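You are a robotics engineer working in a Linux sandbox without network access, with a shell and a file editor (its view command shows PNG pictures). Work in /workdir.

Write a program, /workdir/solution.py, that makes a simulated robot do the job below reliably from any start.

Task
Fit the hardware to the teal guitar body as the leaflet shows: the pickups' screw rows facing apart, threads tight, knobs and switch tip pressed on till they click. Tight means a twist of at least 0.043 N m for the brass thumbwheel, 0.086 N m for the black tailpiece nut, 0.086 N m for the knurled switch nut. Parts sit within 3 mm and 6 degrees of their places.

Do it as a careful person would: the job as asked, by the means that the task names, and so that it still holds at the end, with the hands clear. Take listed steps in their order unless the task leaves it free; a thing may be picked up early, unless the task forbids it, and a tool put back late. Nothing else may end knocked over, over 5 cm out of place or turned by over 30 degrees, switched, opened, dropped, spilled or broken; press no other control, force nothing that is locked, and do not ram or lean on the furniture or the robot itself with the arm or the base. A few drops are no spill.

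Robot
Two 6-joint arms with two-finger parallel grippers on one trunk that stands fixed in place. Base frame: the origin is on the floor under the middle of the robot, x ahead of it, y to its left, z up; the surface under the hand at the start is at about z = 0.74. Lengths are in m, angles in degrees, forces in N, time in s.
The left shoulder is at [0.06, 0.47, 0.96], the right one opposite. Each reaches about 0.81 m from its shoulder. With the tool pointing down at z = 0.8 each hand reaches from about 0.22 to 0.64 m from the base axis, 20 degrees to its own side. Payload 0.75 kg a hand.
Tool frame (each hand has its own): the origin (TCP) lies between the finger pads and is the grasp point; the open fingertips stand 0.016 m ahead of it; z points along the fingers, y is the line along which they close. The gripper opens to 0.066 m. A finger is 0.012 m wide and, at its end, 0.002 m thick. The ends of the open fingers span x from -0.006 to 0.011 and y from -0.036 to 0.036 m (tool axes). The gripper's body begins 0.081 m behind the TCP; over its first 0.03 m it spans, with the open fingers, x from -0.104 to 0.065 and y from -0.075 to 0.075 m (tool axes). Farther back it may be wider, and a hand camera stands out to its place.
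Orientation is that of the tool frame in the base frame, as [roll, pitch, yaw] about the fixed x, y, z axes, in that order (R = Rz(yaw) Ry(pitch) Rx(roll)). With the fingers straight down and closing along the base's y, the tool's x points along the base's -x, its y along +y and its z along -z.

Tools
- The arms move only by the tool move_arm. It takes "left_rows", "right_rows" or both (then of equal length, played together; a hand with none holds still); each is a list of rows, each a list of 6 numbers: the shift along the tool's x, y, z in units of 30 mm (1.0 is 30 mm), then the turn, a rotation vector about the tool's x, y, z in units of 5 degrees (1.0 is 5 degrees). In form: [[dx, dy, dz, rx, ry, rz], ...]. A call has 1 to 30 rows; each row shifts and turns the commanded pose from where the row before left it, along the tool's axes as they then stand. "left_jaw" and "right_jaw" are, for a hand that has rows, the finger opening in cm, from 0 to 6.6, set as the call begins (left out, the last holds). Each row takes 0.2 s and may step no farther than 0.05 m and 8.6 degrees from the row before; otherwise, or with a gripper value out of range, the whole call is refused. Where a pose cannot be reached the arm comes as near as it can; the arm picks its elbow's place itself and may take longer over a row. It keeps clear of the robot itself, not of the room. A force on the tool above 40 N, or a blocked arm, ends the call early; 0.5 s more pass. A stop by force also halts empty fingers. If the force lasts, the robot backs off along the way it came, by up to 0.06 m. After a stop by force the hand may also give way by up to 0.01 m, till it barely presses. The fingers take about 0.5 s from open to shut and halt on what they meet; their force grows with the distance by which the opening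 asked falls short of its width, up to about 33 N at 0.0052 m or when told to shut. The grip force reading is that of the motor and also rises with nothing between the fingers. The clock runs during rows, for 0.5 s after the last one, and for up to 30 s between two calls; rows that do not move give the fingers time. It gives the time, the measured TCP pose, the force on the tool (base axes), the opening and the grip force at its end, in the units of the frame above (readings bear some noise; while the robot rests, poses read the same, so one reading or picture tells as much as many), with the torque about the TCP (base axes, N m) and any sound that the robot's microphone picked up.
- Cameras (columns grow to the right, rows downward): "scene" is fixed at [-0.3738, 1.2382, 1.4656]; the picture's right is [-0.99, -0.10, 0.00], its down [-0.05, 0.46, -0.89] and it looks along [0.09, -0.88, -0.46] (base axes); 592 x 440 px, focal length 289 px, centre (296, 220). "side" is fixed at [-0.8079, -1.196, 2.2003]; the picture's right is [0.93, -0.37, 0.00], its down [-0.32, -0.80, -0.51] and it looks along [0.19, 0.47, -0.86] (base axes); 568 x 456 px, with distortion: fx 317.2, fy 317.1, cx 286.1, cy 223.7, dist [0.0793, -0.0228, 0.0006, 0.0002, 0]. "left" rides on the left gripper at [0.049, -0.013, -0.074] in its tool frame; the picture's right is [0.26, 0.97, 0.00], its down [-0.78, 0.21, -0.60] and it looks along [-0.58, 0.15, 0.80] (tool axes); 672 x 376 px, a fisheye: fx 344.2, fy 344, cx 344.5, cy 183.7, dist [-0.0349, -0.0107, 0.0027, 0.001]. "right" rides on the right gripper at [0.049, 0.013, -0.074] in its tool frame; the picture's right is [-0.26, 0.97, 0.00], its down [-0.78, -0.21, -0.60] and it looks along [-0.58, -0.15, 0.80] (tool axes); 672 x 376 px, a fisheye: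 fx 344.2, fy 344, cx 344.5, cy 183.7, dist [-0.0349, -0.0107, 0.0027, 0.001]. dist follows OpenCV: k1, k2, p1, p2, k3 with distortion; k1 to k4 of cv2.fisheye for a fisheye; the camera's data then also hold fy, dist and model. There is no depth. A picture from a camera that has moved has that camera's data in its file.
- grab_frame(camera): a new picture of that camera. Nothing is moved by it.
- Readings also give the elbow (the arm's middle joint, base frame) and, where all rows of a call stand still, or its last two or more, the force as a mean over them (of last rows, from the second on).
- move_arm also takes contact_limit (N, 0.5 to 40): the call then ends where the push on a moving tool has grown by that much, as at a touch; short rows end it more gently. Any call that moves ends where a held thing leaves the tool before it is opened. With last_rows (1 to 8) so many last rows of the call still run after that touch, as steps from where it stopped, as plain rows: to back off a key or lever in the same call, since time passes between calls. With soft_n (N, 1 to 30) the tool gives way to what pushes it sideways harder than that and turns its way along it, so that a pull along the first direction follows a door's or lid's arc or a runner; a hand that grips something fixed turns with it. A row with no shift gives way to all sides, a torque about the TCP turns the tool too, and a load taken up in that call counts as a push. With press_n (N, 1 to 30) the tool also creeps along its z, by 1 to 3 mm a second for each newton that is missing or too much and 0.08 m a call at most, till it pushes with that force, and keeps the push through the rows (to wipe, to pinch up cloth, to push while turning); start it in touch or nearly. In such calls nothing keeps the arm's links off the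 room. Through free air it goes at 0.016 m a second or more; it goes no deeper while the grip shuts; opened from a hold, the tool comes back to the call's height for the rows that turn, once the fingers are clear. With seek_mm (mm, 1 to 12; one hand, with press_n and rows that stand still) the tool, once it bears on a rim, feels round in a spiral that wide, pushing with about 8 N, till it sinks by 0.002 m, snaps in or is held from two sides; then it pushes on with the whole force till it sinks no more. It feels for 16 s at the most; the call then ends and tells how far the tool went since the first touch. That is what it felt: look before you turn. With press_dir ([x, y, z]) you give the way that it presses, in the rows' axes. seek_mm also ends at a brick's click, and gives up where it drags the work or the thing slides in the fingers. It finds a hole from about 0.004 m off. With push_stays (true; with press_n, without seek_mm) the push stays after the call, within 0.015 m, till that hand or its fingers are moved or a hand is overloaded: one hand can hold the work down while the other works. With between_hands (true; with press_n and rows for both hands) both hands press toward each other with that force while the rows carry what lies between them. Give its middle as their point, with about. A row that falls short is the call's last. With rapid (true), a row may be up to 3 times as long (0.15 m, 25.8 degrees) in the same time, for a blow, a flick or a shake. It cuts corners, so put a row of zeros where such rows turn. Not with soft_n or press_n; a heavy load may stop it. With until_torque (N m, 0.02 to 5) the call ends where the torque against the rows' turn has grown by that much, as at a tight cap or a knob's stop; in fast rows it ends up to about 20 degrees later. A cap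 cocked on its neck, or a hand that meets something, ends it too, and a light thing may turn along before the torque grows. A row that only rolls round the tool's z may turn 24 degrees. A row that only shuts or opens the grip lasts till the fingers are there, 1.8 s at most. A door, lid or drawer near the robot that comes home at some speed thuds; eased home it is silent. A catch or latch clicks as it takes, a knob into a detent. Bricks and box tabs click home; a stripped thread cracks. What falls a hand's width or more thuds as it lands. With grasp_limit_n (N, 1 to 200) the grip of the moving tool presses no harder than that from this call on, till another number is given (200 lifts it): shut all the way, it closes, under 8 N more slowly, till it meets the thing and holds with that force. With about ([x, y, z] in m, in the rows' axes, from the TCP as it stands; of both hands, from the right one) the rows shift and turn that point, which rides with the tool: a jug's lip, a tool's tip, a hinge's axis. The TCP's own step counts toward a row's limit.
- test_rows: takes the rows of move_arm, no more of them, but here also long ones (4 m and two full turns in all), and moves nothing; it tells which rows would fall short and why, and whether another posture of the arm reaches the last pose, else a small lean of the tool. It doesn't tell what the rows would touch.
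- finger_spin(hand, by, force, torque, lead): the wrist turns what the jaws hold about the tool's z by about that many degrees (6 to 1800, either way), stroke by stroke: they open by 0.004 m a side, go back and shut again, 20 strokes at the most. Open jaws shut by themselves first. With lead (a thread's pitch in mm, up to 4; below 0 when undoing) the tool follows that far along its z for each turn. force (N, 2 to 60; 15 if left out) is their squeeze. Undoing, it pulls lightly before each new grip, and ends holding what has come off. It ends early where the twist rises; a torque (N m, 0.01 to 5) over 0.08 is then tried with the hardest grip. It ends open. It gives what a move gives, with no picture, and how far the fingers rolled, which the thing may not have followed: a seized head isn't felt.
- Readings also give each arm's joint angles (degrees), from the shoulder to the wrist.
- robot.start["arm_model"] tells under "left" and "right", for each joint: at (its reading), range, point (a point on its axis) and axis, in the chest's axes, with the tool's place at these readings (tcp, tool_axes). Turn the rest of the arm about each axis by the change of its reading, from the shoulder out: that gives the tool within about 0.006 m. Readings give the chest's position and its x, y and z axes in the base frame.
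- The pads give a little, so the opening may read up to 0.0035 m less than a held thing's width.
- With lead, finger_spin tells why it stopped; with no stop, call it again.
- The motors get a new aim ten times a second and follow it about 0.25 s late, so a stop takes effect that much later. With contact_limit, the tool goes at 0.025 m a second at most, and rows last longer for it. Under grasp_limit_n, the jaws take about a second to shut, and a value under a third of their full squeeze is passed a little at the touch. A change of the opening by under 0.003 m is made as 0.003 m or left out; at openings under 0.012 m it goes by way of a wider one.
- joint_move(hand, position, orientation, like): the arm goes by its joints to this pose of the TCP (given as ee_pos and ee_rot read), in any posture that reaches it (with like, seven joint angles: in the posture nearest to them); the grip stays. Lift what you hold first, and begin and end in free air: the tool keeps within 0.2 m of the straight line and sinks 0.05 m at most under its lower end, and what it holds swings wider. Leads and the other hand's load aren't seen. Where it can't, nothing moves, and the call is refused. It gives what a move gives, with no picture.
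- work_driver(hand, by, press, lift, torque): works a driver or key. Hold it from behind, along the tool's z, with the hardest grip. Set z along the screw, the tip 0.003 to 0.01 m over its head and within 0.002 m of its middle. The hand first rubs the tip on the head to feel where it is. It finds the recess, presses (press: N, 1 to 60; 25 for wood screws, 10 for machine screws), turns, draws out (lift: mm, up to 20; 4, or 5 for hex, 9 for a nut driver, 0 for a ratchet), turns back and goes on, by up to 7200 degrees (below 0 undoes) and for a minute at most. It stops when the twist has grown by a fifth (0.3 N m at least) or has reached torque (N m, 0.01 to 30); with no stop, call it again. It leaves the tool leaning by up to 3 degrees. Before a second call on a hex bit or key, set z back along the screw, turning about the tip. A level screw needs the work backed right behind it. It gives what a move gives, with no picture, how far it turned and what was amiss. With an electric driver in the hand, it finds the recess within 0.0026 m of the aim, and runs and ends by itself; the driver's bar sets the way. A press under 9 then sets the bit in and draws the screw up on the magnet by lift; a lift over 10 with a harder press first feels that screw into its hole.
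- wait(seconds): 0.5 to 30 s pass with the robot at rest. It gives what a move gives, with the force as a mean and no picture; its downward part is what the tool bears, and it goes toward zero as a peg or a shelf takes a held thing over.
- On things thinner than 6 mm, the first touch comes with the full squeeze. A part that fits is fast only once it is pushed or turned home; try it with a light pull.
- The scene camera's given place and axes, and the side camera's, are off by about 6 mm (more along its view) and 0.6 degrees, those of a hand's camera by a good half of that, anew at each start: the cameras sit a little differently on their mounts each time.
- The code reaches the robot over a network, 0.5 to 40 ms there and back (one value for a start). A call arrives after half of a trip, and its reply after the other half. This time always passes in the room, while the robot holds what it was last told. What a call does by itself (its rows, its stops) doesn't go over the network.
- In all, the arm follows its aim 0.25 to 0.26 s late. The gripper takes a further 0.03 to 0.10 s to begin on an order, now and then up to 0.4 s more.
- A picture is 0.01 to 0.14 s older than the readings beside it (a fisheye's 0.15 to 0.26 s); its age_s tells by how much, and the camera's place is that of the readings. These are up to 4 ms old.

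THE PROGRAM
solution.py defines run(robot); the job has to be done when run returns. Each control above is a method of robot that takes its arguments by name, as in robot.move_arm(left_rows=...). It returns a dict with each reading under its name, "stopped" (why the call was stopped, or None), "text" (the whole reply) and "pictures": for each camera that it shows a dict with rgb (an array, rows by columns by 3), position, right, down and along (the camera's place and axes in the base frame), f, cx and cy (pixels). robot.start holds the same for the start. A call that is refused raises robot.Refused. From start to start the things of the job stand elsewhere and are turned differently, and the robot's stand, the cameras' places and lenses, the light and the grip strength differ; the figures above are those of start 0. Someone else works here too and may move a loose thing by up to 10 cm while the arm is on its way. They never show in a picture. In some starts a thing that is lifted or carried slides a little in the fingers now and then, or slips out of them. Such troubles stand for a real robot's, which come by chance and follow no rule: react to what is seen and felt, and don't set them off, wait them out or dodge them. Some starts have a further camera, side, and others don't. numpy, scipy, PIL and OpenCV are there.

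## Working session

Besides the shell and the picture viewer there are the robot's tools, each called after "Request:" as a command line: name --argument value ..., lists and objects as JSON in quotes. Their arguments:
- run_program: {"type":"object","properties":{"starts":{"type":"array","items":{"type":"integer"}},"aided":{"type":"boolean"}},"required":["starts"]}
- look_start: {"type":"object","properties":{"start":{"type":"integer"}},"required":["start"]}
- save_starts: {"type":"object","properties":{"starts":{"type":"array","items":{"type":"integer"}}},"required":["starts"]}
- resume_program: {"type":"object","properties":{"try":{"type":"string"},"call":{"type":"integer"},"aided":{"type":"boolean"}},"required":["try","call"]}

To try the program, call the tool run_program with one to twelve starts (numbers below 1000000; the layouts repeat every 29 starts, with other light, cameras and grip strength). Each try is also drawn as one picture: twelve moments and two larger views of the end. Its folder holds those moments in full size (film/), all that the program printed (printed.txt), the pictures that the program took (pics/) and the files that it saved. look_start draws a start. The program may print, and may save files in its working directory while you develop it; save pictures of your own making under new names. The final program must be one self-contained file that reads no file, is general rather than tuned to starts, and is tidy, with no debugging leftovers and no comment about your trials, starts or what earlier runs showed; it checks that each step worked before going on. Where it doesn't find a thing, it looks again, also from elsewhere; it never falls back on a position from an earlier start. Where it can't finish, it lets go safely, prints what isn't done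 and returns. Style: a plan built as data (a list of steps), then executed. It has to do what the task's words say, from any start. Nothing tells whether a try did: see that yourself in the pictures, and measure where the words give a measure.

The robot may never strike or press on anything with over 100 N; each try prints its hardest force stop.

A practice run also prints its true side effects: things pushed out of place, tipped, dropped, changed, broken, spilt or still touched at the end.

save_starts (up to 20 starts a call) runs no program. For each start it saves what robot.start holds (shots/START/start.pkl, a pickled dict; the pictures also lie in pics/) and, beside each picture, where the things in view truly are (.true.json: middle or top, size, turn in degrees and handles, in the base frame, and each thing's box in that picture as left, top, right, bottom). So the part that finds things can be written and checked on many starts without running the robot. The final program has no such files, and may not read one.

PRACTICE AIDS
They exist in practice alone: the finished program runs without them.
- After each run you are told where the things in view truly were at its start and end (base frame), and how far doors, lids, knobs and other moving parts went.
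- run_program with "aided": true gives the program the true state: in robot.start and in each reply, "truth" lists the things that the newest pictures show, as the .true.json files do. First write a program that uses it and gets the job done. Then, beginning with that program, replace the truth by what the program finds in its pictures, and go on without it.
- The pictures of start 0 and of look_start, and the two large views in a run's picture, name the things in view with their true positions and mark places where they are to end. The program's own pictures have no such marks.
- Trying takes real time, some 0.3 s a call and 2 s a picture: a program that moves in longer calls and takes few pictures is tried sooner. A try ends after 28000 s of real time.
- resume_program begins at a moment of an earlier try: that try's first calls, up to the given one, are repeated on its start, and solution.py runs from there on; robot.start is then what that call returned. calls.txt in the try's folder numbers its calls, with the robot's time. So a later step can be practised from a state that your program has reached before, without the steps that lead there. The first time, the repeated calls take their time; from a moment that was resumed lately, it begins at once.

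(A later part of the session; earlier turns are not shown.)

```bash
cd /workdir; cat dev/src/c_vision.py dev/src/d_body.py
```

```text
# ---------------------------------------------------------------- pictures

def finger_edges(gap):
    """The three straight edges of each fingertip that stand against the background."""
    lines = []
    for side in (-1, 1):
        mirror = np.array([1, side, 1])
        for start, way, first, last in (((8.3, 0.05, 16.0), (-1, -0.01, -0.04), 1.5, 8.5),
                                        ((-1.35, -0.05, 15.6), (-0.37, 0.10, -1), 2, 30),
                                        ((8.3, 1.94, 16.0), (0.21, 0.43, -1), 1.5, 22)):
            points = (start + np.outer(np.linspace(first, last, 14), way) + [0, gap / 2, 0]) * mirror
            sense = side * (1 if way[0] > 0 else -1)
            lines.append(np.c_[points, np.tile(way * mirror * sense, (14, 1))])
    return np.vstack(lines)


def finger_screens(gap):
    """Convex solids that hide what the fingers hide from their camera."""
    tip = [(8.3, 0, 16), (8.3, 2, 16), (-1.4, 0, 16), (-23, 6, -47), (-33, 73, -46), (9, 6, -26), (17, 25, -31)]
    root = [(13, 6, -24), (5, 30, -22), (15, 6, -34), (27, 29, -46), (-7, 12, -60), (22, 26, -68), (-26, 6, -48),
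            (-18, 34, -50), (-20, 10, -76), (-24, 50, -84)]
    return [(np.array(solid) + [0, gap / 2, 0]) * [1, side, 1] for solid in (tip, root) for side in (-1, 1)]


def outline_of(corners, eye, spacing):
    """Points and directions along the silhouette of a convex solid seen from eye."""
    ahead = unit(corners.mean(0) - eye)
    across = unit(np.cross(ahead, np.eye(3)[abs(ahead).argmin()]))
    rays = corners - eye
    flat = rays @ np.c_[across, np.cross(ahead, across)] / np.maximum(rays @ ahead, 1e-3)[:, None]
    order = cv2.convexHull((flat * 1000).astype(np.float32), returnPoints=False)[:, 0]
    order = np.r_[order, order[0]]
    lengths = np.r_[0, np.cumsum(np.linalg.norm(np.diff(flat[order], axis=0), axis=1) + 1e-9)]
    count = int(np.clip(lengths[-1] / spacing, 12, 400))
    along = (np.arange(count) + 0.5) / count * lengths[-1]
    piece = np.searchsorted(lengths, along) - 1
    first, way = corners[order[piece]], np.diff(corners[order], axis=0)[piece]
    share = (along - lengths[piece]) / np.diff(lengths)[piece]
    return np.c_[first + way * share[:, None], unit(way)]


class Picture:
    """A frame of a hand camera, with the pose of the hand that took it."""

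    def __init__(self, arm, frame):
        self.arm, self.joints, self.reading, self.gap = arm, arm.joints, arm.reading, arm.gap
        self.focal = np.array([frame["f"], frame["fy"]])
        self.centre = np.array([frame["cx"], frame["cy"]])
        self.distortion = np.r_[frame["dist"][::-1], 1.0]
        self.rgb = cv2.GaussianBlur(np.asarray(frame["rgb"], np.float32), (0, 0), 0.6)
        self.layers = {}
        self.place()

    def place(self):
        """Takes over the arm's present calibration."""
        self.tool = self.arm.correct(self.joints, self.reading)
        self.camera = self.tool @ self.arm.mount
        rows, columns = np.indices(self.rgb.shape[:2])
        self.hidden = (np.hypot(columns - self.centre[0], rows - self.centre[1]) > 345).astype(np.uint8)
        for solid in finger_screens(self.gap):
            self.cover(self.hidden, apply(self.tool, solid), 2)

    def project(self, points):
        local = (points - self.camera[:3, 3]) @ self.camera[:3, :3]
        radius = np.hypot(local[..., 0], local[..., 1]) + 1e-9
        angle = np.minimum(np.arctan2(radius, local[..., 2]), 1.5)
        scale = angle * np.polyval(self.distortion, angle ** 2) / radius
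        return self.centre + self.focal * local[..., :2] * scale[..., None]

    def cover(self, mask, corners, margin):
        """Paints the silhouette of a convex solid into a mask."""
        polygon = self.project(outline_of(corners, self.camera[:3, 3], 0.012)[:, :3])
        polygon = [np.round(polygon * 8).astype(np.int32)]
        cv2.fillPoly(mask, polygon, 1, shift=3)
        if margin:
            cv2.polylines(mask, polygon, True, 1, 2 * margin, shift=3)

    def screened(self, solids, margin=2):
        """The mask of hidden pixels, with some convex solids added."""
        mask = self.hidden.copy()
        for corners in solids:
            if (unit(corners - self.camera[:3, 3]) @ self.camera[:3, 2]).max() > 0.5:
                self.cover(mask, corners, margin)
        return mask

    def layer(self, name):
        if name not in self.layers:
            self.layers = dict(list(self.layers.items())[-2:])
            self.layers[name] = LOOKS[name](self.rgb * self.arm.tint).astype(np.float32)
            if name == "gold":
                glare = ramp(self.rgb[..., :2].min(2), 225, 245) * ramp(self.rgb[..., 2] / (self.rgb[..., 1] + 1), 0.92, 0.82)
                self.layers[name] = np.maximum(self.layers[name], glare)
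        return self.layers[name]


def sample(image, pixels, outside=0.0):
    pixels = np.asarray(pixels, np.float32)
    return cv2.remap(image, pixels[..., 0], pixels[..., 1], cv2.INTER_LINEAR, borderValue=outside)


def ramp(value, low, high):
    return np.clip((value - low) / (high - low), 0, 1)


def neutral(rgb):
    return ramp((rgb.min(2) + 4) / (rgb.max(2) + 4), 0.6, 0.8)


def golden(rgb):
    red, green, blue = rgb.transpose(2, 0, 1) + 4
    sheen = ramp(abs(green / red - 1), 0.14, 0.08) * ramp(blue / green, 0.85, 0.78) * ramp(green, 100, 140)
    return np.maximum(ramp(blue / green, 0.68, 0.52) * ramp(red, 49, 89), sheen)


# How much each pixel looks like a material; colours are scaled so that the table reads as WOOD.
WOOD = np.array([190.0, 149.0, 105.0])
LOOKS = {
    "finger": lambda rgb: -np.log(rgb.max(2) + 20) / 1.2,
    "bare": lambda rgb: (rgb @ [1, -0.5, -0.5]) / 70,
    "pale": lambda rgb: neutral(rgb) * ramp(rgb.max(2), 50, 95),
    "chrome": lambda rgb: LOOKS["pale"](rgb),
    "black": lambda rgb: np.maximum(ramp(rgb.max(2), 80, 45), neutral(rgb) * ramp(rgb.max(2), 160, 110)),
    "gold": golden,
    "bright": lambda rgb: np.log(rgb.min(2) + 20) / 0.7,
    "mixed": lambda rgb: np.max([LOOKS[name](rgb) for name in ("pale", "black", "gold")], axis=0),
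}
PLAIN = {"any": 0.7, "chrome": 0.7}     # the share of the edges that show on mirroring parts


def find_edges(picture, look, edges, span, hidden):
    """Looks across model edges (world points and directions) for the step from the material to its surroundings.

    Returns which were in view, how clear each step is, its distance in pixels and the pixels per millimetre of each point.
    """
    points = edges[:, :3]
    pixels = picture.project(points)
    slope = (picture.project(points[:, None] + 0.05 * np.eye(3)) - pixels[:, None]) / 0.05
    way = unit(np.einsum("ni,nij->nj", edges[:, 3:6], slope))
    normal = np.c_[way[:, 1], -way[:, 0]]
    steps = np.arange(-span - 3, span + 3.01, 0.5)
    grid = pixels[:, None] + steps[:, None] * normal[:, None]
    covered = sample(hidden, grid, 1) > 0
    if look == "any":
        fall = np.linalg.norm(ndimage.gaussian_filter1d(np.log(sample(picture.rgb, grid) + 20), 2.0, axis=1, order=1), axis=2) * 9
    else:
        fall = -ndimage.gaussian_filter1d(sample(picture.layer(look), grid), 2.0, axis=1, order=1) * 6.5
    fall[ndimage.maximum_filter1d(covered, 7, axis=1)] = 0
    score = np.minimum(fall, 0.7 + 0.1 * fall) * np.exp(-0.5 * (steps / (span + 1)) ** 2)
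    best, each = score[:, 6:-6].argmax(1) + 6, np.arange(len(points))
    clarity = fall[each, best]
    change = ndimage.gaussian_filter1d(sample(picture.rgb, grid), 1.2, axis=1, order=1)
    change = np.einsum("nkc,nc->nk", change, change[each, best])
    for _ in range(3):
        best = best + np.argmax([change[each, best + k] for k in (-1, 0, 1)], axis=0) - 1
    before, peak, after = (change[each, best + k] for k in (-1, 0, 1))
    distance = steps[best] + np.clip(0.25 * (before - after) / np.minimum(before - 2 * peak + after, -1e-9), -0.5, 0.5)
    visible = ~covered[:, len(steps) // 2 - 3:len(steps) // 2 + 4].any(1)
    return visible, clarity, distance, np.einsum("nij,nj->ni", slope, normal)


@dataclass
class Fit:
    pose: np.ndarray
    seen: int
    matched: int
    weight: np.ndarray

    @property
    def quality(self):
        return min(self.matched / max(self.seen, 12), 1)

    @property
    def sound(self):
        return self.matched >= 25 and self.quality >= 0.5 or self.matched >= 14 and self.quality >= 0.7

    @property
    def evidence(self):
        return self.matched - self.seen / 2


def fit(views, guess, doubt, spans=(8, 5, 3, 2, 2), axes=None):
    """Moves a model until its edges lie on those in the pictures; the edges may all stand out a little, as under glare.

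    views lists (picture, mask of hidden pixels, function that gives the edges); doubt is the prior spread along and about axes.
    """
    anchor = guess if axes is None else pose(guess[:3, 3], axes[:3, :3])
    prior, moved, result = np.diag(1 / np.square([*doubt, 0.3])), np.zeros(7), Fit(guess, 0, 0, np.zeros((6, 6)))
    for span in spans:
        frame, rows, gaps, seen = anchor @ nudge(moved[:6]), [np.zeros((0, 7))], [np.zeros(0)], 0
        for picture, hidden, edges_of in views:
            for look, edges in edges_of(result.pose, picture):
                if len(edges):
                    visible, clarity, distance, pull = find_edges(picture, look, edges, span, hidden)
                    good = visible & (clarity > 0.2)
                    pull, lever = pull[good] @ frame[:3, :3], apply(inverse(frame), edges[good, :3])
                    rows.append(np.c_[pull, np.radians(np.cross(lever, pull)), np.ones(len(pull))])
                    gaps.append(distance[good])
                    seen += visible.sum() * PLAIN.get(look, 1)
        rows, gaps, step = np.vstack(rows), np.concatenate(gaps), np.zeros(7)
        for scale in np.geomspace(span / 1.5, max(span / 8, 0.4), 6):
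            trust = 1 / (1 + ((rows @ step - gaps) / scale) ** 2) / max(scale, 0.7) ** 2
            weight = rows.T @ (rows * trust[:, None])
            step = np.linalg.solve(weight + prior + np.diag([0] * 6 + [50 * (span > 3)]), rows.T @ (trust * gaps) - prior @ moved)
        moved[:6] = offset(anchor, frame @ nudge(step[:6]))
        matched = int((abs(rows @ step - gaps) < 1.0).sum())
        result = Fit(anchor @ nudge(moved[:6]) @ inverse(anchor) @ guess, int(seen), matched, weight[:6, :6])
    return result


def carried(where, edges):
    """Points, and the directions that go with them, in the frame in which a pose is given."""
    return np.hstack([apply(where, edges[:, :3]), *(edges[:, k:k + 3] @ where[:3, :3].T for k in range(3, edges.shape[1], 3))])


def measure_mount(arm, pictures):
    """Finds how the camera sits on the hand from where the fingers appear."""
    for picture in pictures:
        picture.place()
    found = []
    for picture in pictures:
        clear = np.zeros_like(picture.hidden)
        edges = finger_edges(picture.gap)
        found.append(fit([(picture, clear, lambda where, _: [("finger", carried(where, edges))])], picture.tool,
                         (3, 3, 3, 0.3, 0.3, 0.3), (26, 22, 14, 8, 5, 3, 2)))
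    good = [offset(picture.tool, f.pose) for picture, f in zip(pictures, found) if f.quality > 0.6]
    if good:
        arm.mount = inverse(nudge(np.median(good, axis=0))) @ arm.mount
    return len(good)


# ---------------------------------------------------------------- the guitar body
# Its frame lies in the top face, x toward the neck, y toward the switch.

TOP = TABLE + 47
BODY_OUTLINE = np.array([
    (-204, 0), (-203, -30), (-198, -62), (-188, -98), (-172, -127), (-150, -147), (-120, -160), (-88, -163), (-55, -157),
    (-25, -143), (0, -130), (25, -118), (52, -113), (80, -118), (110, -126), (135, -127), (160, -122), (178, -110),
    (186, -95), (184, -84), (173, -73), (159, -63), (154, -52), (158, -41), (170, -35), (190, -34), (202, -29), (205, 0),
    (204, 29), (188, 35), (175, 44), (171, 54), (178, 67), (193, 78), (205, 87), (209, 100), (202, 117), (185, 128),
    (160, 131), (135, 128), (110, 121), (82, 111), (55, 106), (28, 111), (0, 125), (-28, 140), (-58, 153), (-88, 158),
    (-118, 154), (-145, 143), (-168, 123), (-185, 97), (-196, 65), (-202, 35)], float)


def rounded(length, width, radius, pieces=6):
    """Corners of a rectangle with rounded corners, counter-clockwise."""
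    corners = []
    for quarter, signs in enumerate(((1, 1), (-1, 1), (-1, -1), (1, -1))):
        angles = np.radians(np.linspace(0, 90, pieces + 1) + 90 * quarter)
        corners.append((np.array([length, width]) / 2 - radius) * signs + radius * np.c_[np.cos(angles), np.sin(angles)])
    return np.vstack(corners)


def disc(diameter):
    angles = np.radians(np.arange(0, 360, 10))
    return diameter / 2 * np.c_[np.cos(angles), np.sin(angles)]


def prism(polygon, low, high):
    return np.vstack([np.c_[polygon, np.full(len(polygon), z)] for z in (low, high)])


def lathe(*profile):
    return np.vstack([np.c_[disc(diameter), np.full(36, z)] for diameter, z in profile])


def rim(polygon, z=0.0, spacing=2.5, hole=False):
    """Edge points, directions and normals around a flat polygon whose material lies inside, or outside for a hole."""
    loop = np.vstack([polygon, polygon[:1]])[::1 if hole else -1]
    lengths = np.r_[0, np.cumsum(np.linalg.norm(np.diff(loop, axis=0), axis=1) + 1e-9)]
    along = np.linspace(0, lengths[-1], max(10, int(lengths[-1] / spacing)), endpoint=False)
    behind, ahead = (np.c_[np.interp(along + d, lengths, loop[:, 0], period=lengths[-1]),
                           np.interp(along + d, lengths, loop[:, 1], period=lengths[-1]), np.full(len(along), z)] for d in (-0.2, 0.2))
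    return np.c_[(behind + ahead) / 2, unit(ahead - behind), np.tile(UP, (len(along), 1))]


ARM_REST = rounded(260, 90, 1) + [-90, 140]
CAVITIES = (shift(-5, 0), shift(88, 0))
POSTS = (shift(-58, 37), shift(-58, -37))
STUDS = (shift(-108, 41), shift(-108, -41))
JACK_HOLE = shift(-168.1, -30)
SLOT = shift(-83.1, -106.05) @ turn(z=8)
SWITCH = shift(150, 94)
STANDOFFS = (shift(54.5, -77.8), shift(130.1, -93.9), shift(112, -62.7))
POCKET = rim(rounded(100, 55.9, 5.6) + [175.05, 0], spacing=4)
NARROW_OPENINGS = [carried(JACK_HOLE, rim(disc(17.5))), carried(SLOT, rim(rounded(139.8, 25.5, 12.75), spacing=4))]
LANDMARKS = NARROW_OPENINGS + [
    *(carried(at, rim(rounded(39.3, 71.3, 2.8), spacing=4)) for at in CAVITIES),
    *(carried(at, rim(disc(12.2), 1.0)) for at in POSTS),
    *(carried(at, rim(disc(14.1), 1.1)) for at in STUDS),
    POCKET[POCKET[:, 0] < 190],
]


def plan_view(picture, image, frame, half, pitch, outside=0.0):
    """The picture laid flat on the xy plane of a frame."""
    x, y = np.meshgrid(*(np.arange(-h, h + 0.1, pitch) for h in half))
    points = apply(frame, np.stack([x, y, 0 * x], -1))
    return sample(image, picture.project(points), outside), np.linalg.norm(points - picture.camera[:3, 3], axis=-1)


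def match_body(picture, guess, slide, turns, heights=(0,)):
    """Rough pose of the body: slides a drawing of its top face over the teal in the picture."""
    pitch, half = 3.0, np.array([225, 180])
    drawing = np.zeros((2 * half[::-1] / pitch + 1).astype(int), np.float32)
    for polygon, value in [(BODY_OUTLINE, 1)] + [(mark[:, :2], 0) for mark in LANDMARKS]:
        cv2.fillPoly(drawing, [np.round((polygon + half) / pitch * 8).astype(np.int32)], value, shift=3)
    drawing = cv2.GaussianBlur(drawing, (0, 0), 0.8) - cv2.GaussianBlur(drawing, (0, 0), 5)
    teal = -np.clip(picture.layer("bare") * 3 + 0.5, -1, 1) * (1 - picture.hidden)
    best = (-np.inf, guess)
    for angle, height in itertools.product(turns, heights):
        frame = guess @ turn(z=angle) @ shift(z=height)
        flat, distance = plan_view(picture, teal, frame, half + slide, pitch)
        flat *= np.minimum(200 / distance, 1.5) ** 2
        _, score, _, cell = cv2.minMaxLoc(cv2.matchTemplate(flat, drawing, cv2.TM_CCORR))
        if score > best[0]:
            best = (score, frame @ shift(*(np.array(cell) * pitch - slide)))
    return best[1]


def body_edges(where, picture):
    edges = carried(where, np.vstack(LANDMARKS))
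    return [("bare", edges[np.linalg.norm(edges[:, :3] - picture.camera[:3, 3], axis=1) < 320])]


def calibrate(sightings, body):
    """Joint offsets of the arms and the body's pose, from where each picture shows the body."""
    arms = list(dict.fromkeys(picture.arm for picture, _, _ in sightings))
    doubt = np.tile([0.8, 0.3, 0.3, 2.5, 2.5, 2.5, 1.5, 1.5, 1.5], len(arms))

    def misfit(x):
        for arm, values in zip(arms, x[3:].reshape(-1, 9)):
            arm.zero, arm.base = values[:6].copy(), values[6:].copy()
        where = shift(x[0], x[1], TOP) @ turn(z=x[2])
        errors = [root @ offset(picture.arm.correct(picture.joints, picture.reading) @ picture.arm.mount @ seen, where)
                  for picture, seen, root in sightings]
        return np.r_[np.concatenate(errors), x[3:] / doubt]

    start = np.r_[body[:2, 3], bearing(body[:2, 0]), np.concatenate([np.r_[arm.zero, arm.base] for arm in arms])]
    x = least_squares(misfit, start, loss="soft_l1", f_scale=2.0, max_nfev=15).x
    errors = misfit(x)[:6 * len(sightings)].reshape(-1, 6)
    return shift(x[0], x[1], TOP) @ turn(z=x[2]), np.sqrt((errors ** 2).mean(1))


def sight_body(picture, guess):
    """The body's pose in the camera's frame, with the weights that go with it; None if it is not clear."""
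    found = fit([(picture, picture.hidden, body_edges)], guess, (12, 12, 12, 4, 4, 4), (14, 10, 6, 4, 3, 2))
    if found.matched < 50 or found.quality < 0.6:
        return None
    relative = inverse(picture.camera) @ found.pose
    hand = inverse(found.pose) @ picture.tool
    jitter = np.eye(6)
    jitter[:3, 3:] = np.radians(np.cross(hand[:3, 3], np.eye(3))).T
    spread = np.linalg.inv(found.weight + 1e-3 * np.eye(6)) + jitter @ np.diag([0.15] * 3 + [0.06] * 3) ** 2 @ jitter.T
    return picture, relative, np.linalg.inv(np.linalg.cholesky(spread))
```

```bash
cd /workdir; cat dev/src/e_parts.py dev/src/f_search.py
```

```text
# ---------------------------------------------------------------- the parts
# A part's frame lies in the middle of its underside; the fingers close along its x.

def softened(polygon, reach):
    share = np.linspace(0, 1, 5)[:, None]
    return np.vstack([b + reach * (unit(a - b) * (1 - share) ** 2 + unit(c - b) * share ** 2)
                      for a, b, c in zip(np.roll(polygon, 1, 0), polygon, np.roll(polygon, -1, 0))])


def bores(diameter, z, centres=((0, 0),)):
    return np.vstack([rim(disc(diameter) + centre, z, 1.2, hole=True) for centre in centres])


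def underside(edges):
    return edges * [1, 1, 1, -1, -1, -1, 1, 1, -1]


def ears(diameter, distance, z):
    arc = rim(disc(diameter), z, 1.2)
    return np.vstack([carried(turn(z=angle) @ shift(y=distance), arc[arc[:, 1] > -3]) for angle in (0, 180)])


@dataclass(eq=False)
class Kind:
    name: str
    colour: str         # the look of the part as a whole
    features: list      # (look, edges) or (look, corners of a convex solid)
    solids: list        # convex solids that make up the part
    width: float        # between the pads
    grip: float         # height of the fingertips over the underside
    period: float = 0   # turn after which it is the same again; 0 if it is round
    holds: tuple = (0,)     # where along y it may be held
    face: np.ndarray = None     # corners of what shows its colour from above, if not its first feature
    hollow: np.ndarray = None   # outline of a wide opening through it
    righted: tuple = None   # for a fallen part: its kind when it has been turned up once, and that kind's frame in this one
    credit: float = 1.0     # less where its edges would fit the standing part too

    def __post_init__(self):
        self.face = self.features[0][1][:, :3] if self.face is None else self.face

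    def edges(self, where, picture):
        eye = picture.camera[:3, 3]
        shapes = [(look, carried(where, shape)) for look, shape in self.features]
        return [(look, outline_of(shape, eye, 0.008) if shape.shape[1] == 3 else shape[(unit(eye - shape[:, :3]) * shape[:, 6:]).sum(1) > 0.25])
                for look, shape in shapes]

    @property
    def corners(self):
        return np.vstack(self.solids)

    @property
    def height(self):
        return self.corners[:, 2].max()

    @property
    def radius(self):
        return np.hypot(*self.corners[:, :2].T).max()


RAILS = 8.0     # the height of the strips of wood that the thin parts lie on
SCREWS = [(9.5, 10.4 * k) for k in np.arange(6) - 2.5]
SHAFTS = [(0, 38.0 * k) for k in np.arange(4) - 1.5]
GUARD_OUTLINE = softened(np.array([(-29.5, -63.9), (10.5, -54.4), (22.6, 6.3), (26.4, 56.8), (3.9, 57.4), (-29.5, 44.3)]), 6) + [3, 0]
GUARD_HOLES = [(-2.5, -39.1), (13.6, 36.5)]
SADDLES = np.vstack([rim(rounded(9.5, 8.6, 0.3, 1) + [0, 10.24 * k], 10.5, 2.6, hole=True) for k in np.arange(6) - 2.5])
KNOB_SHAPE = lathe((19, 0), (19, 14), (17, 16.3), (12, 18.2), (3, 19))
TIP_SHAPE = lathe((9.9, 0), (11.4, 5), (11.4, 13.7), (6.6, 17.9))

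PICKUP = Kind("pickup", "pale", [("pale", rim(rounded(36.6, 68.6, 3.2), 23.4, 2)), ("bright", bores(5.9, 23.5, SCREWS))],
              [prism(rounded(38, 70, 4), 0, 24)], 38, 15, 360, (0, -10, 10))
RING = Kind("pickup ring", "pale", [("bright", rim(rounded(49.4, 81.3, 4.2), 8, 2)), ("bright", rim(rounded(38.8, 70.8, 2), 8, 2, hole=True))],
            [prism(rounded(49.4, 81.3, 4.2), 0, 8)], 49.4, 2.5, 180, (0, -10, 10), hollow=rounded(38.8, 70.8, 2))
BRIDGE = Kind("bridge", "mixed", [("pale", ears(13.4, 37, 10.5)), ("bright", bores(5.1, 10.5, [(0, -37), (0, 37)])),
                                  ("bright", SADDLES[abs(SADDLES[:, 0]) > 2.5])],
              [prism(rounded(13.6, 87.6, 6.8), 0, 10.5), prism(rounded(6, 62, 1), 10, 14)], 12.6, 3, 180, (0, -10, 10))
TAILPIECE = Kind("tailpiece", "pale", [("pale", ears(18.4, 41, 7.5)), ("bright", bores(6.7, 7.5, [(0, -41), (0, 41)]))],
                 [prism(rounded(19, 101, 9.5), 0, 7.5), prism(rounded(17, 61, 1), 7, 14)], 16, 3, 180, (0, -10, 10))
PANEL = Kind("control panel", "pale", [("bright", rim(rounded(34, 158, 17, 12), 18, 3))]
             + [("gold", lathe((5.8, 22), (5.8, 31), (4.8, 31.5)) + [*at, 0]) for at in SHAFTS],
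             [prism(rounded(34, 158, 17), 15, 18), prism(rounded(22, 136, 11), 0, 15)]
             + [lathe((10, 18), (6, 31.5)) + [*at, 0] for at in SHAFTS], 34, 13, 180, (0, -19, 19, -38, 38))
JACK = Kind("output jack", "pale", [("pale", rim(disc(30), 16.3, 1.5)), ("pale", rim(disc(14.2), 25.5, 1.2)), ("bright", bores(6.1, 25.5))],
            [lathe((30, 14), (30, 16.3)), lathe((15, 0), (15, 25.5))], 30, 11)
WHEEL = Kind("thumbwheel", "gold", [("gold", lathe((20.4, 3.3), (20.4, 8))), ("any", rim(disc(20.6), 8, 1.5)), ("gold", bores(4.8, 8))],
             [lathe((21, 0), (21, 8))], 20.6, 2.5)
CAP_NUT = Kind("tailpiece nut", "black", [("black", lathe((17.8, 0), (17.8, 11.5), (13.5, 13.5)))], [lathe((18, 0), (18, 13.5))], 17.8, 5)
KNOB = Kind("knob", "pale", [("chrome", lathe((18.4, 14.5), (17, 16.3), (12, 18.2), (3, 19))), ("any", KNOB_SHAPE)], [KNOB_SHAPE], 19, 5,
            face=lathe((16.6, 14.5), (13, 17.6)))
GUARD = Kind("pickguard", "black", [("black", prism(GUARD_OUTLINE, 0, 3)), ("bright", bores(5.2, 3, GUARD_HOLES))],
             [prism(GUARD_OUTLINE, 0, 3)], 53, -1, 360, (14,))
PLATE = Kind("switch plate", "pale", [("bright", rim(disc(33.7), 2, 1.5)), ("bright", bores(12.9, 2))], [lathe((34, 0), (34, 2))], 33.7, 0, hollow=disc(12.9))
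SWITCH_NUT = Kind("switch nut", "pale", [("any", lathe((18.6, 0), (18.6, 7))), ("any", bores(12.2, 7))], [lathe((19, 0), (19, 7))], 18.6, 2,
                  face=lathe((18.2, 7)), hollow=disc(12.2))
TIP = Kind("switch tip", "gold", [("gold", TIP_SHAPE)], [TIP_SHAPE], 11.6, 7)
RAIL = Kind("rail", "bare", [], [prism(rounded(10, 90, 1), 0, RAILS)], 10, 0, 180, face=prism(rounded(10, 90, 1), 0, RAILS))
LEAFLET = Kind("leaflet", "pale", [("pale", rim(rounded(14, 422, 1) + [7, 0]))],
               [prism(rounded(200 - x, 428, 1, 1) + [96 + x / 2, 0], 0, 16 + 1.85 * x) for x in range(0, 150, 10)], 14, 0, 360)


def resting(frame, corners):
    return raised(frame, -apply(frame, corners)[:, 2].min())


def fallen(kind, frame, features, width, grip, period, righted, credit):
    shapes, solids = [(look, carried(frame, shape)) for look, shape in features], [apply(frame, solid) for solid in kind.solids]
    return Kind(kind.name, kind.colour, shapes, solids, width, grip, period, righted=righted, credit=credit)


def toppled(kind, middle, tilts, features, credit=1.0):
    """The kinds of a round part as it stands and as it lies at some tilts; lying, it is held at the height middle of its axis."""
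    kinds, last = [kind], np.eye(4)
    for angle in tilts:
        frame = resting(turn(x=angle) @ shift(z=-middle), kind.corners)
        grip = max(apply(frame, middle * UP)[2] - 4.7, 0.5)
        kinds.append(fallen(kind, frame, features, kind.width, grip, 360 * (angle < 180), (kinds[-1], frame @ inverse(last)), credit))
        last = frame
    return kinds


def rolled(kind, features):
    """The kinds of a long part as it stands and as it lies on its flank; it is righted by setting it on its edge, from where it tips back."""
    frame = resting(turn(y=90) @ shift(z=-kind.height / 2), kind.corners)
    on_edge = raised(resting(turn(y=42), kind.corners), 1.5)
    return [kind, fallen(kind, frame, features, kind.height, max(kind.width / 2 - 2, 6), 360, (kind, frame @ inverse(on_edge)), 0.7)]


ATTITUDES = {kinds[0]: kinds for kinds in (
    toppled(TIP, 9, (90,), [("gold", TIP_SHAPE), ("any", rim(disc(6.6), 17.9, 1.2)), ("any", underside(rim(disc(9.9), 0, 1.8)))]),
    toppled(KNOB, 8, (90,), [("any", KNOB_SHAPE), ("any", underside(rim(disc(18.6), 0, 2))), ("bright", underside(bores(5.5, 0)))]),
    toppled(CAP_NUT, 8, (88,), CAP_NUT.features),
    toppled(JACK, 15.2, (65, 135, 180), [("any", JACK.solids[0]), ("any", underside(rim(disc(15), 0, 1.5))), ("any", rim(disc(14.2), 25.5, 1.5)),
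                                         ("bright", bores(6.1, 25.5))], 0.65),
    rolled(BRIDGE, [("any", prism(rounded(12.6, 87, 5), 0, 10.5)), *(("gold", prism(rounded(5, 7.5, 1) + [0, 10.24 * k], 10.5, 14)) for k in np.arange(6) - 2.5)]),
    rolled(TAILPIECE, [("any", TAILPIECE.solids[0]), ("any", prism(rounded(16, 61, 1), 0, 14))]),
    rolled(PICKUP, [("any", prism(rounded(37.4, 69.4, 3.6), 0, 23.6)), ("bright", bores(5.9, 23.5, SCREWS))]),
)}


@dataclass(eq=False)
class Thing:
    kind: Kind
    pose: np.ndarray
    aboard: bool = False    # on the guitar body
    started: bool = False   # on its thread or shaft
    turned: float = 0.0     # how far it has been turned on its thread
    firm: int = 0           # in how many strokes running it has met the twist
    escapes: int = 0        # how often the fingers have lost it while turning it
    spins: bool = False     # it turns without getting tight
    clicked: bool = False
    fitted: bool = False
    sure: bool = False      # which way round it lies has been settled from several sides
    held: np.ndarray = None     # its pose in the frame of the tool that holds it
    taken: np.ndarray = None    # the same when the fingers shut
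    source: np.ndarray = None   # where it was last picked up, in the body's frame

    @property
    def solids(self):
        return [apply(self.pose, solid) for solid in self.kind.solids]


# ---------------------------------------------------------------- finding parts

def mosaic(views, look, frame, half, pitch):
    """A plan of the xy plane of a frame, from the pictures that see each spot best."""
    total, weights = 0.0, 1e-9
    for picture, hidden in views:
        flat, distance = plan_view(picture, np.dstack([picture.layer(look), 1 - hidden.astype(np.float32)]), frame, half, pitch)
        weight = (flat[..., 1] > 0.99) * ((picture.camera[2, 3] - frame[2, 3]) / distance) ** 4 * (200 / distance) ** 2 * (distance < 420)
        total, weights = total + weight * flat[..., 0], weights + weight
    return (total / weights).astype(np.float32)


def stencils(kind, angles, pitch):
    """For each turn of a part, weights that add up its face and take away its surroundings."""
    outline = kind.face[:, :2]
    size = 2 * int((np.hypot(*outline.T).max() + 8) / pitch) + 1

    def depth_in(polygon):
        fine = np.zeros((3 * size, 3 * size), np.uint8)
        cv2.fillPoly(fine, [cv2.convexHull(np.round(3 * (polygon / pitch + size // 2) + 1).astype(np.int32))], 1)
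        return (ndimage.distance_transform_edt(fine) - ndimage.distance_transform_edt(1 - fine)) * pitch / 3

    depth = depth_in(outline)
    face, band = depth > 0, (depth < -2) & (depth > -6)
    band = band / band.sum() * (1 if kind is LEAFLET else 1.5)
    if kind.hollow is not None:
        depth = depth_in(kind.hollow)
        face, band = face & (depth < 0), 0.7 * band + 0.4 * (depth > 1.5) / (depth > 1.5).sum()
    fine, middle = (9 * (face / face.sum() - band)).astype(np.float32), (1.5 * size - 0.5,) * 2
    return [cv2.resize(cv2.warpAffine(fine, cv2.getRotationMatrix2D(middle, -angle, 1), fine.shape), (size, size),
                       interpolation=cv2.INTER_AREA) for angle in angles]


def likely_places(views, kind, centre, half, free=None, angles=None, count=7):
    """Where on a level surface, within half of centre, the pictures look most like a part: (score, pose), best first."""
    pitch = np.clip(kind.radius / 16, 1.5, 3)
    frame = shift(*centre) @ shift(z=(kind.face[:, 2].min() + kind.face[:, 2].max()) / 2)
    wide = np.ceil((np.array(half) + min(kind.radius, 90) + 8) / pitch) * pitch
    plan = mosaic(views, kind.colour, frame, wide, pitch)
    if angles is None:
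        angles = np.linspace(0, kind.period, int(kind.period * max(kind.radius, 20) / 320), endpoint=False) if kind.period else [0]
    scores = np.array([cv2.filter2D(plan, -1, stencil, borderType=cv2.BORDER_CONSTANT) for stencil in stencils(kind, angles, pitch)])
    spots = np.indices(plan.shape).transpose(1, 2, 0)[..., ::-1] * pitch - wide
    best, found = scores.max(0) * (abs(spots) <= half).all(-1), []
    if free:
        best *= free(spots + centre[:2])
    for _ in range(count):
        _, score, _, (column, row) = cv2.minMaxLoc(best)
        if score < 0.12:
            break
        found.append((score, shift(*centre) @ shift(*spots[row, column]) @ turn(z=angles[scores[:, row, column].argmax()])))
        cv2.circle(best, (column, row), int(max(kind.width, 0.8 * kind.radius) / pitch), 0, -1)
    return found


def best_view(views, kind, place):
    """The picture that shows most of a part, and largest."""
    def merit(view):
        picture, hidden = view
        clear = 1 - sample(hidden, picture.project(apply(place, kind.corners))[None], 1).mean()
        way = picture.camera[:3, 3] - place[:3, 3]
        return clear ** 3 * way[2] / (way @ way)
    return max(views, key=merit)


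def fit_lying(view, kind, guess, spans=(8, 5, 3, 2), sure=False):
    """Fits a part that lies about: either way round if its ends differ, and aslant if it will not fit level."""
    guesses = [guess, guess @ turn(z=180)] if kind.period == 360 and not sure else [guess]
    spin = 6 if kind.period else 0.1
    fits = [fit([(*view, kind.edges)], start, (5, 5, 1, 0.3, 0.3, spin), spans, np.eye(4)) for start in guesses]
    best = fits[-1] if fits[-1].evidence > fits[0].evidence + 1 else fits[0]
    if kind.height < 4 and best.quality < 0.85:
        for angle in range(0, 360, 60):
            start = raised(best.pose, 5) @ turn(z=angle) @ turn(x=14) @ turn(z=-angle)
            slanted = fit([(*view, kind.edges)], start, (5, 5, 3, 10, 10, spin), (12, 8, 5, 3, 2, 2), np.eye(4))
            if slanted.quality > best.quality + 0.08:
                best = slanted
    return best


def fit_attitude(views, kinds, point):
    """In which of some attitudes a part lies over a point, by several views: (merit, kind, pose)."""
    found = []
    for kind in kinds:
        middle = (kind.corners.min(0) + kind.corners.max(0)) / 2 * [1, 1, 0]
        for angle in np.arange(0, kind.period or 1, 15):
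            start = shift(*point) @ turn(z=angle) @ shift(*-middle)
            fits = [fit([(*view, kind.edges)], start, (4, 4, 0.7, 0.3, 0.3, 6 if kind.period else 0.1), (16, 12, 8, 5, 3, 2), np.eye(4)) for view in views]
            best = max(fits, key=lambda each: each.evidence).pose
            merit = kind.credit * sum(each.matched for each in fits) / (sum(each.seen for each in fits) + 20)
            found.append((merit, kind, pose((*best[:2, 3], point[2]), best[:3, :3])))
    return max(found, key=lambda entry: entry[0])


def fit_held(picture, kind, guess):
    """Fits a part that the fingers hold; where it does not fit, it may have slid or swivelled between them."""
    swivel = 8 if kind.height < 4 else 1.5 if kind.period else 0.4
    views, spin = [(picture, picture.hidden, kind.edges)], 0.6 if kind.period else 0.1
    best = fit(views, guess, (1.5, 0.3, 0.6, 0.3, swivel, spin), (10, 6, 4, 3, 2), picture.tool)
    if best.quality < 0.7:
        pivot = picture.tool @ shift(3, 0, 12)
        for slide, angle in itertools.product((0, -4, 4, -9, 9), (0, -15, 15)):
            start = pivot @ shift(x=slide) @ turn(y=angle) @ inverse(pivot) @ guess
            doubt = (3, 0.5, 3, 1.5, 8, 3) if kind.period else (3, 0.5, 1.5, 0.5, 4 if angle else 0.4, spin)
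            slid = fit(views, start, doubt, (16, 10, 6, 4, 3, 2), picture.tool)
            if slid.matched > 1.15 * best.matched + 3 and slid.quality > (0.6 if kind.period or not angle else 0.8):
                best = slid
    return best
```

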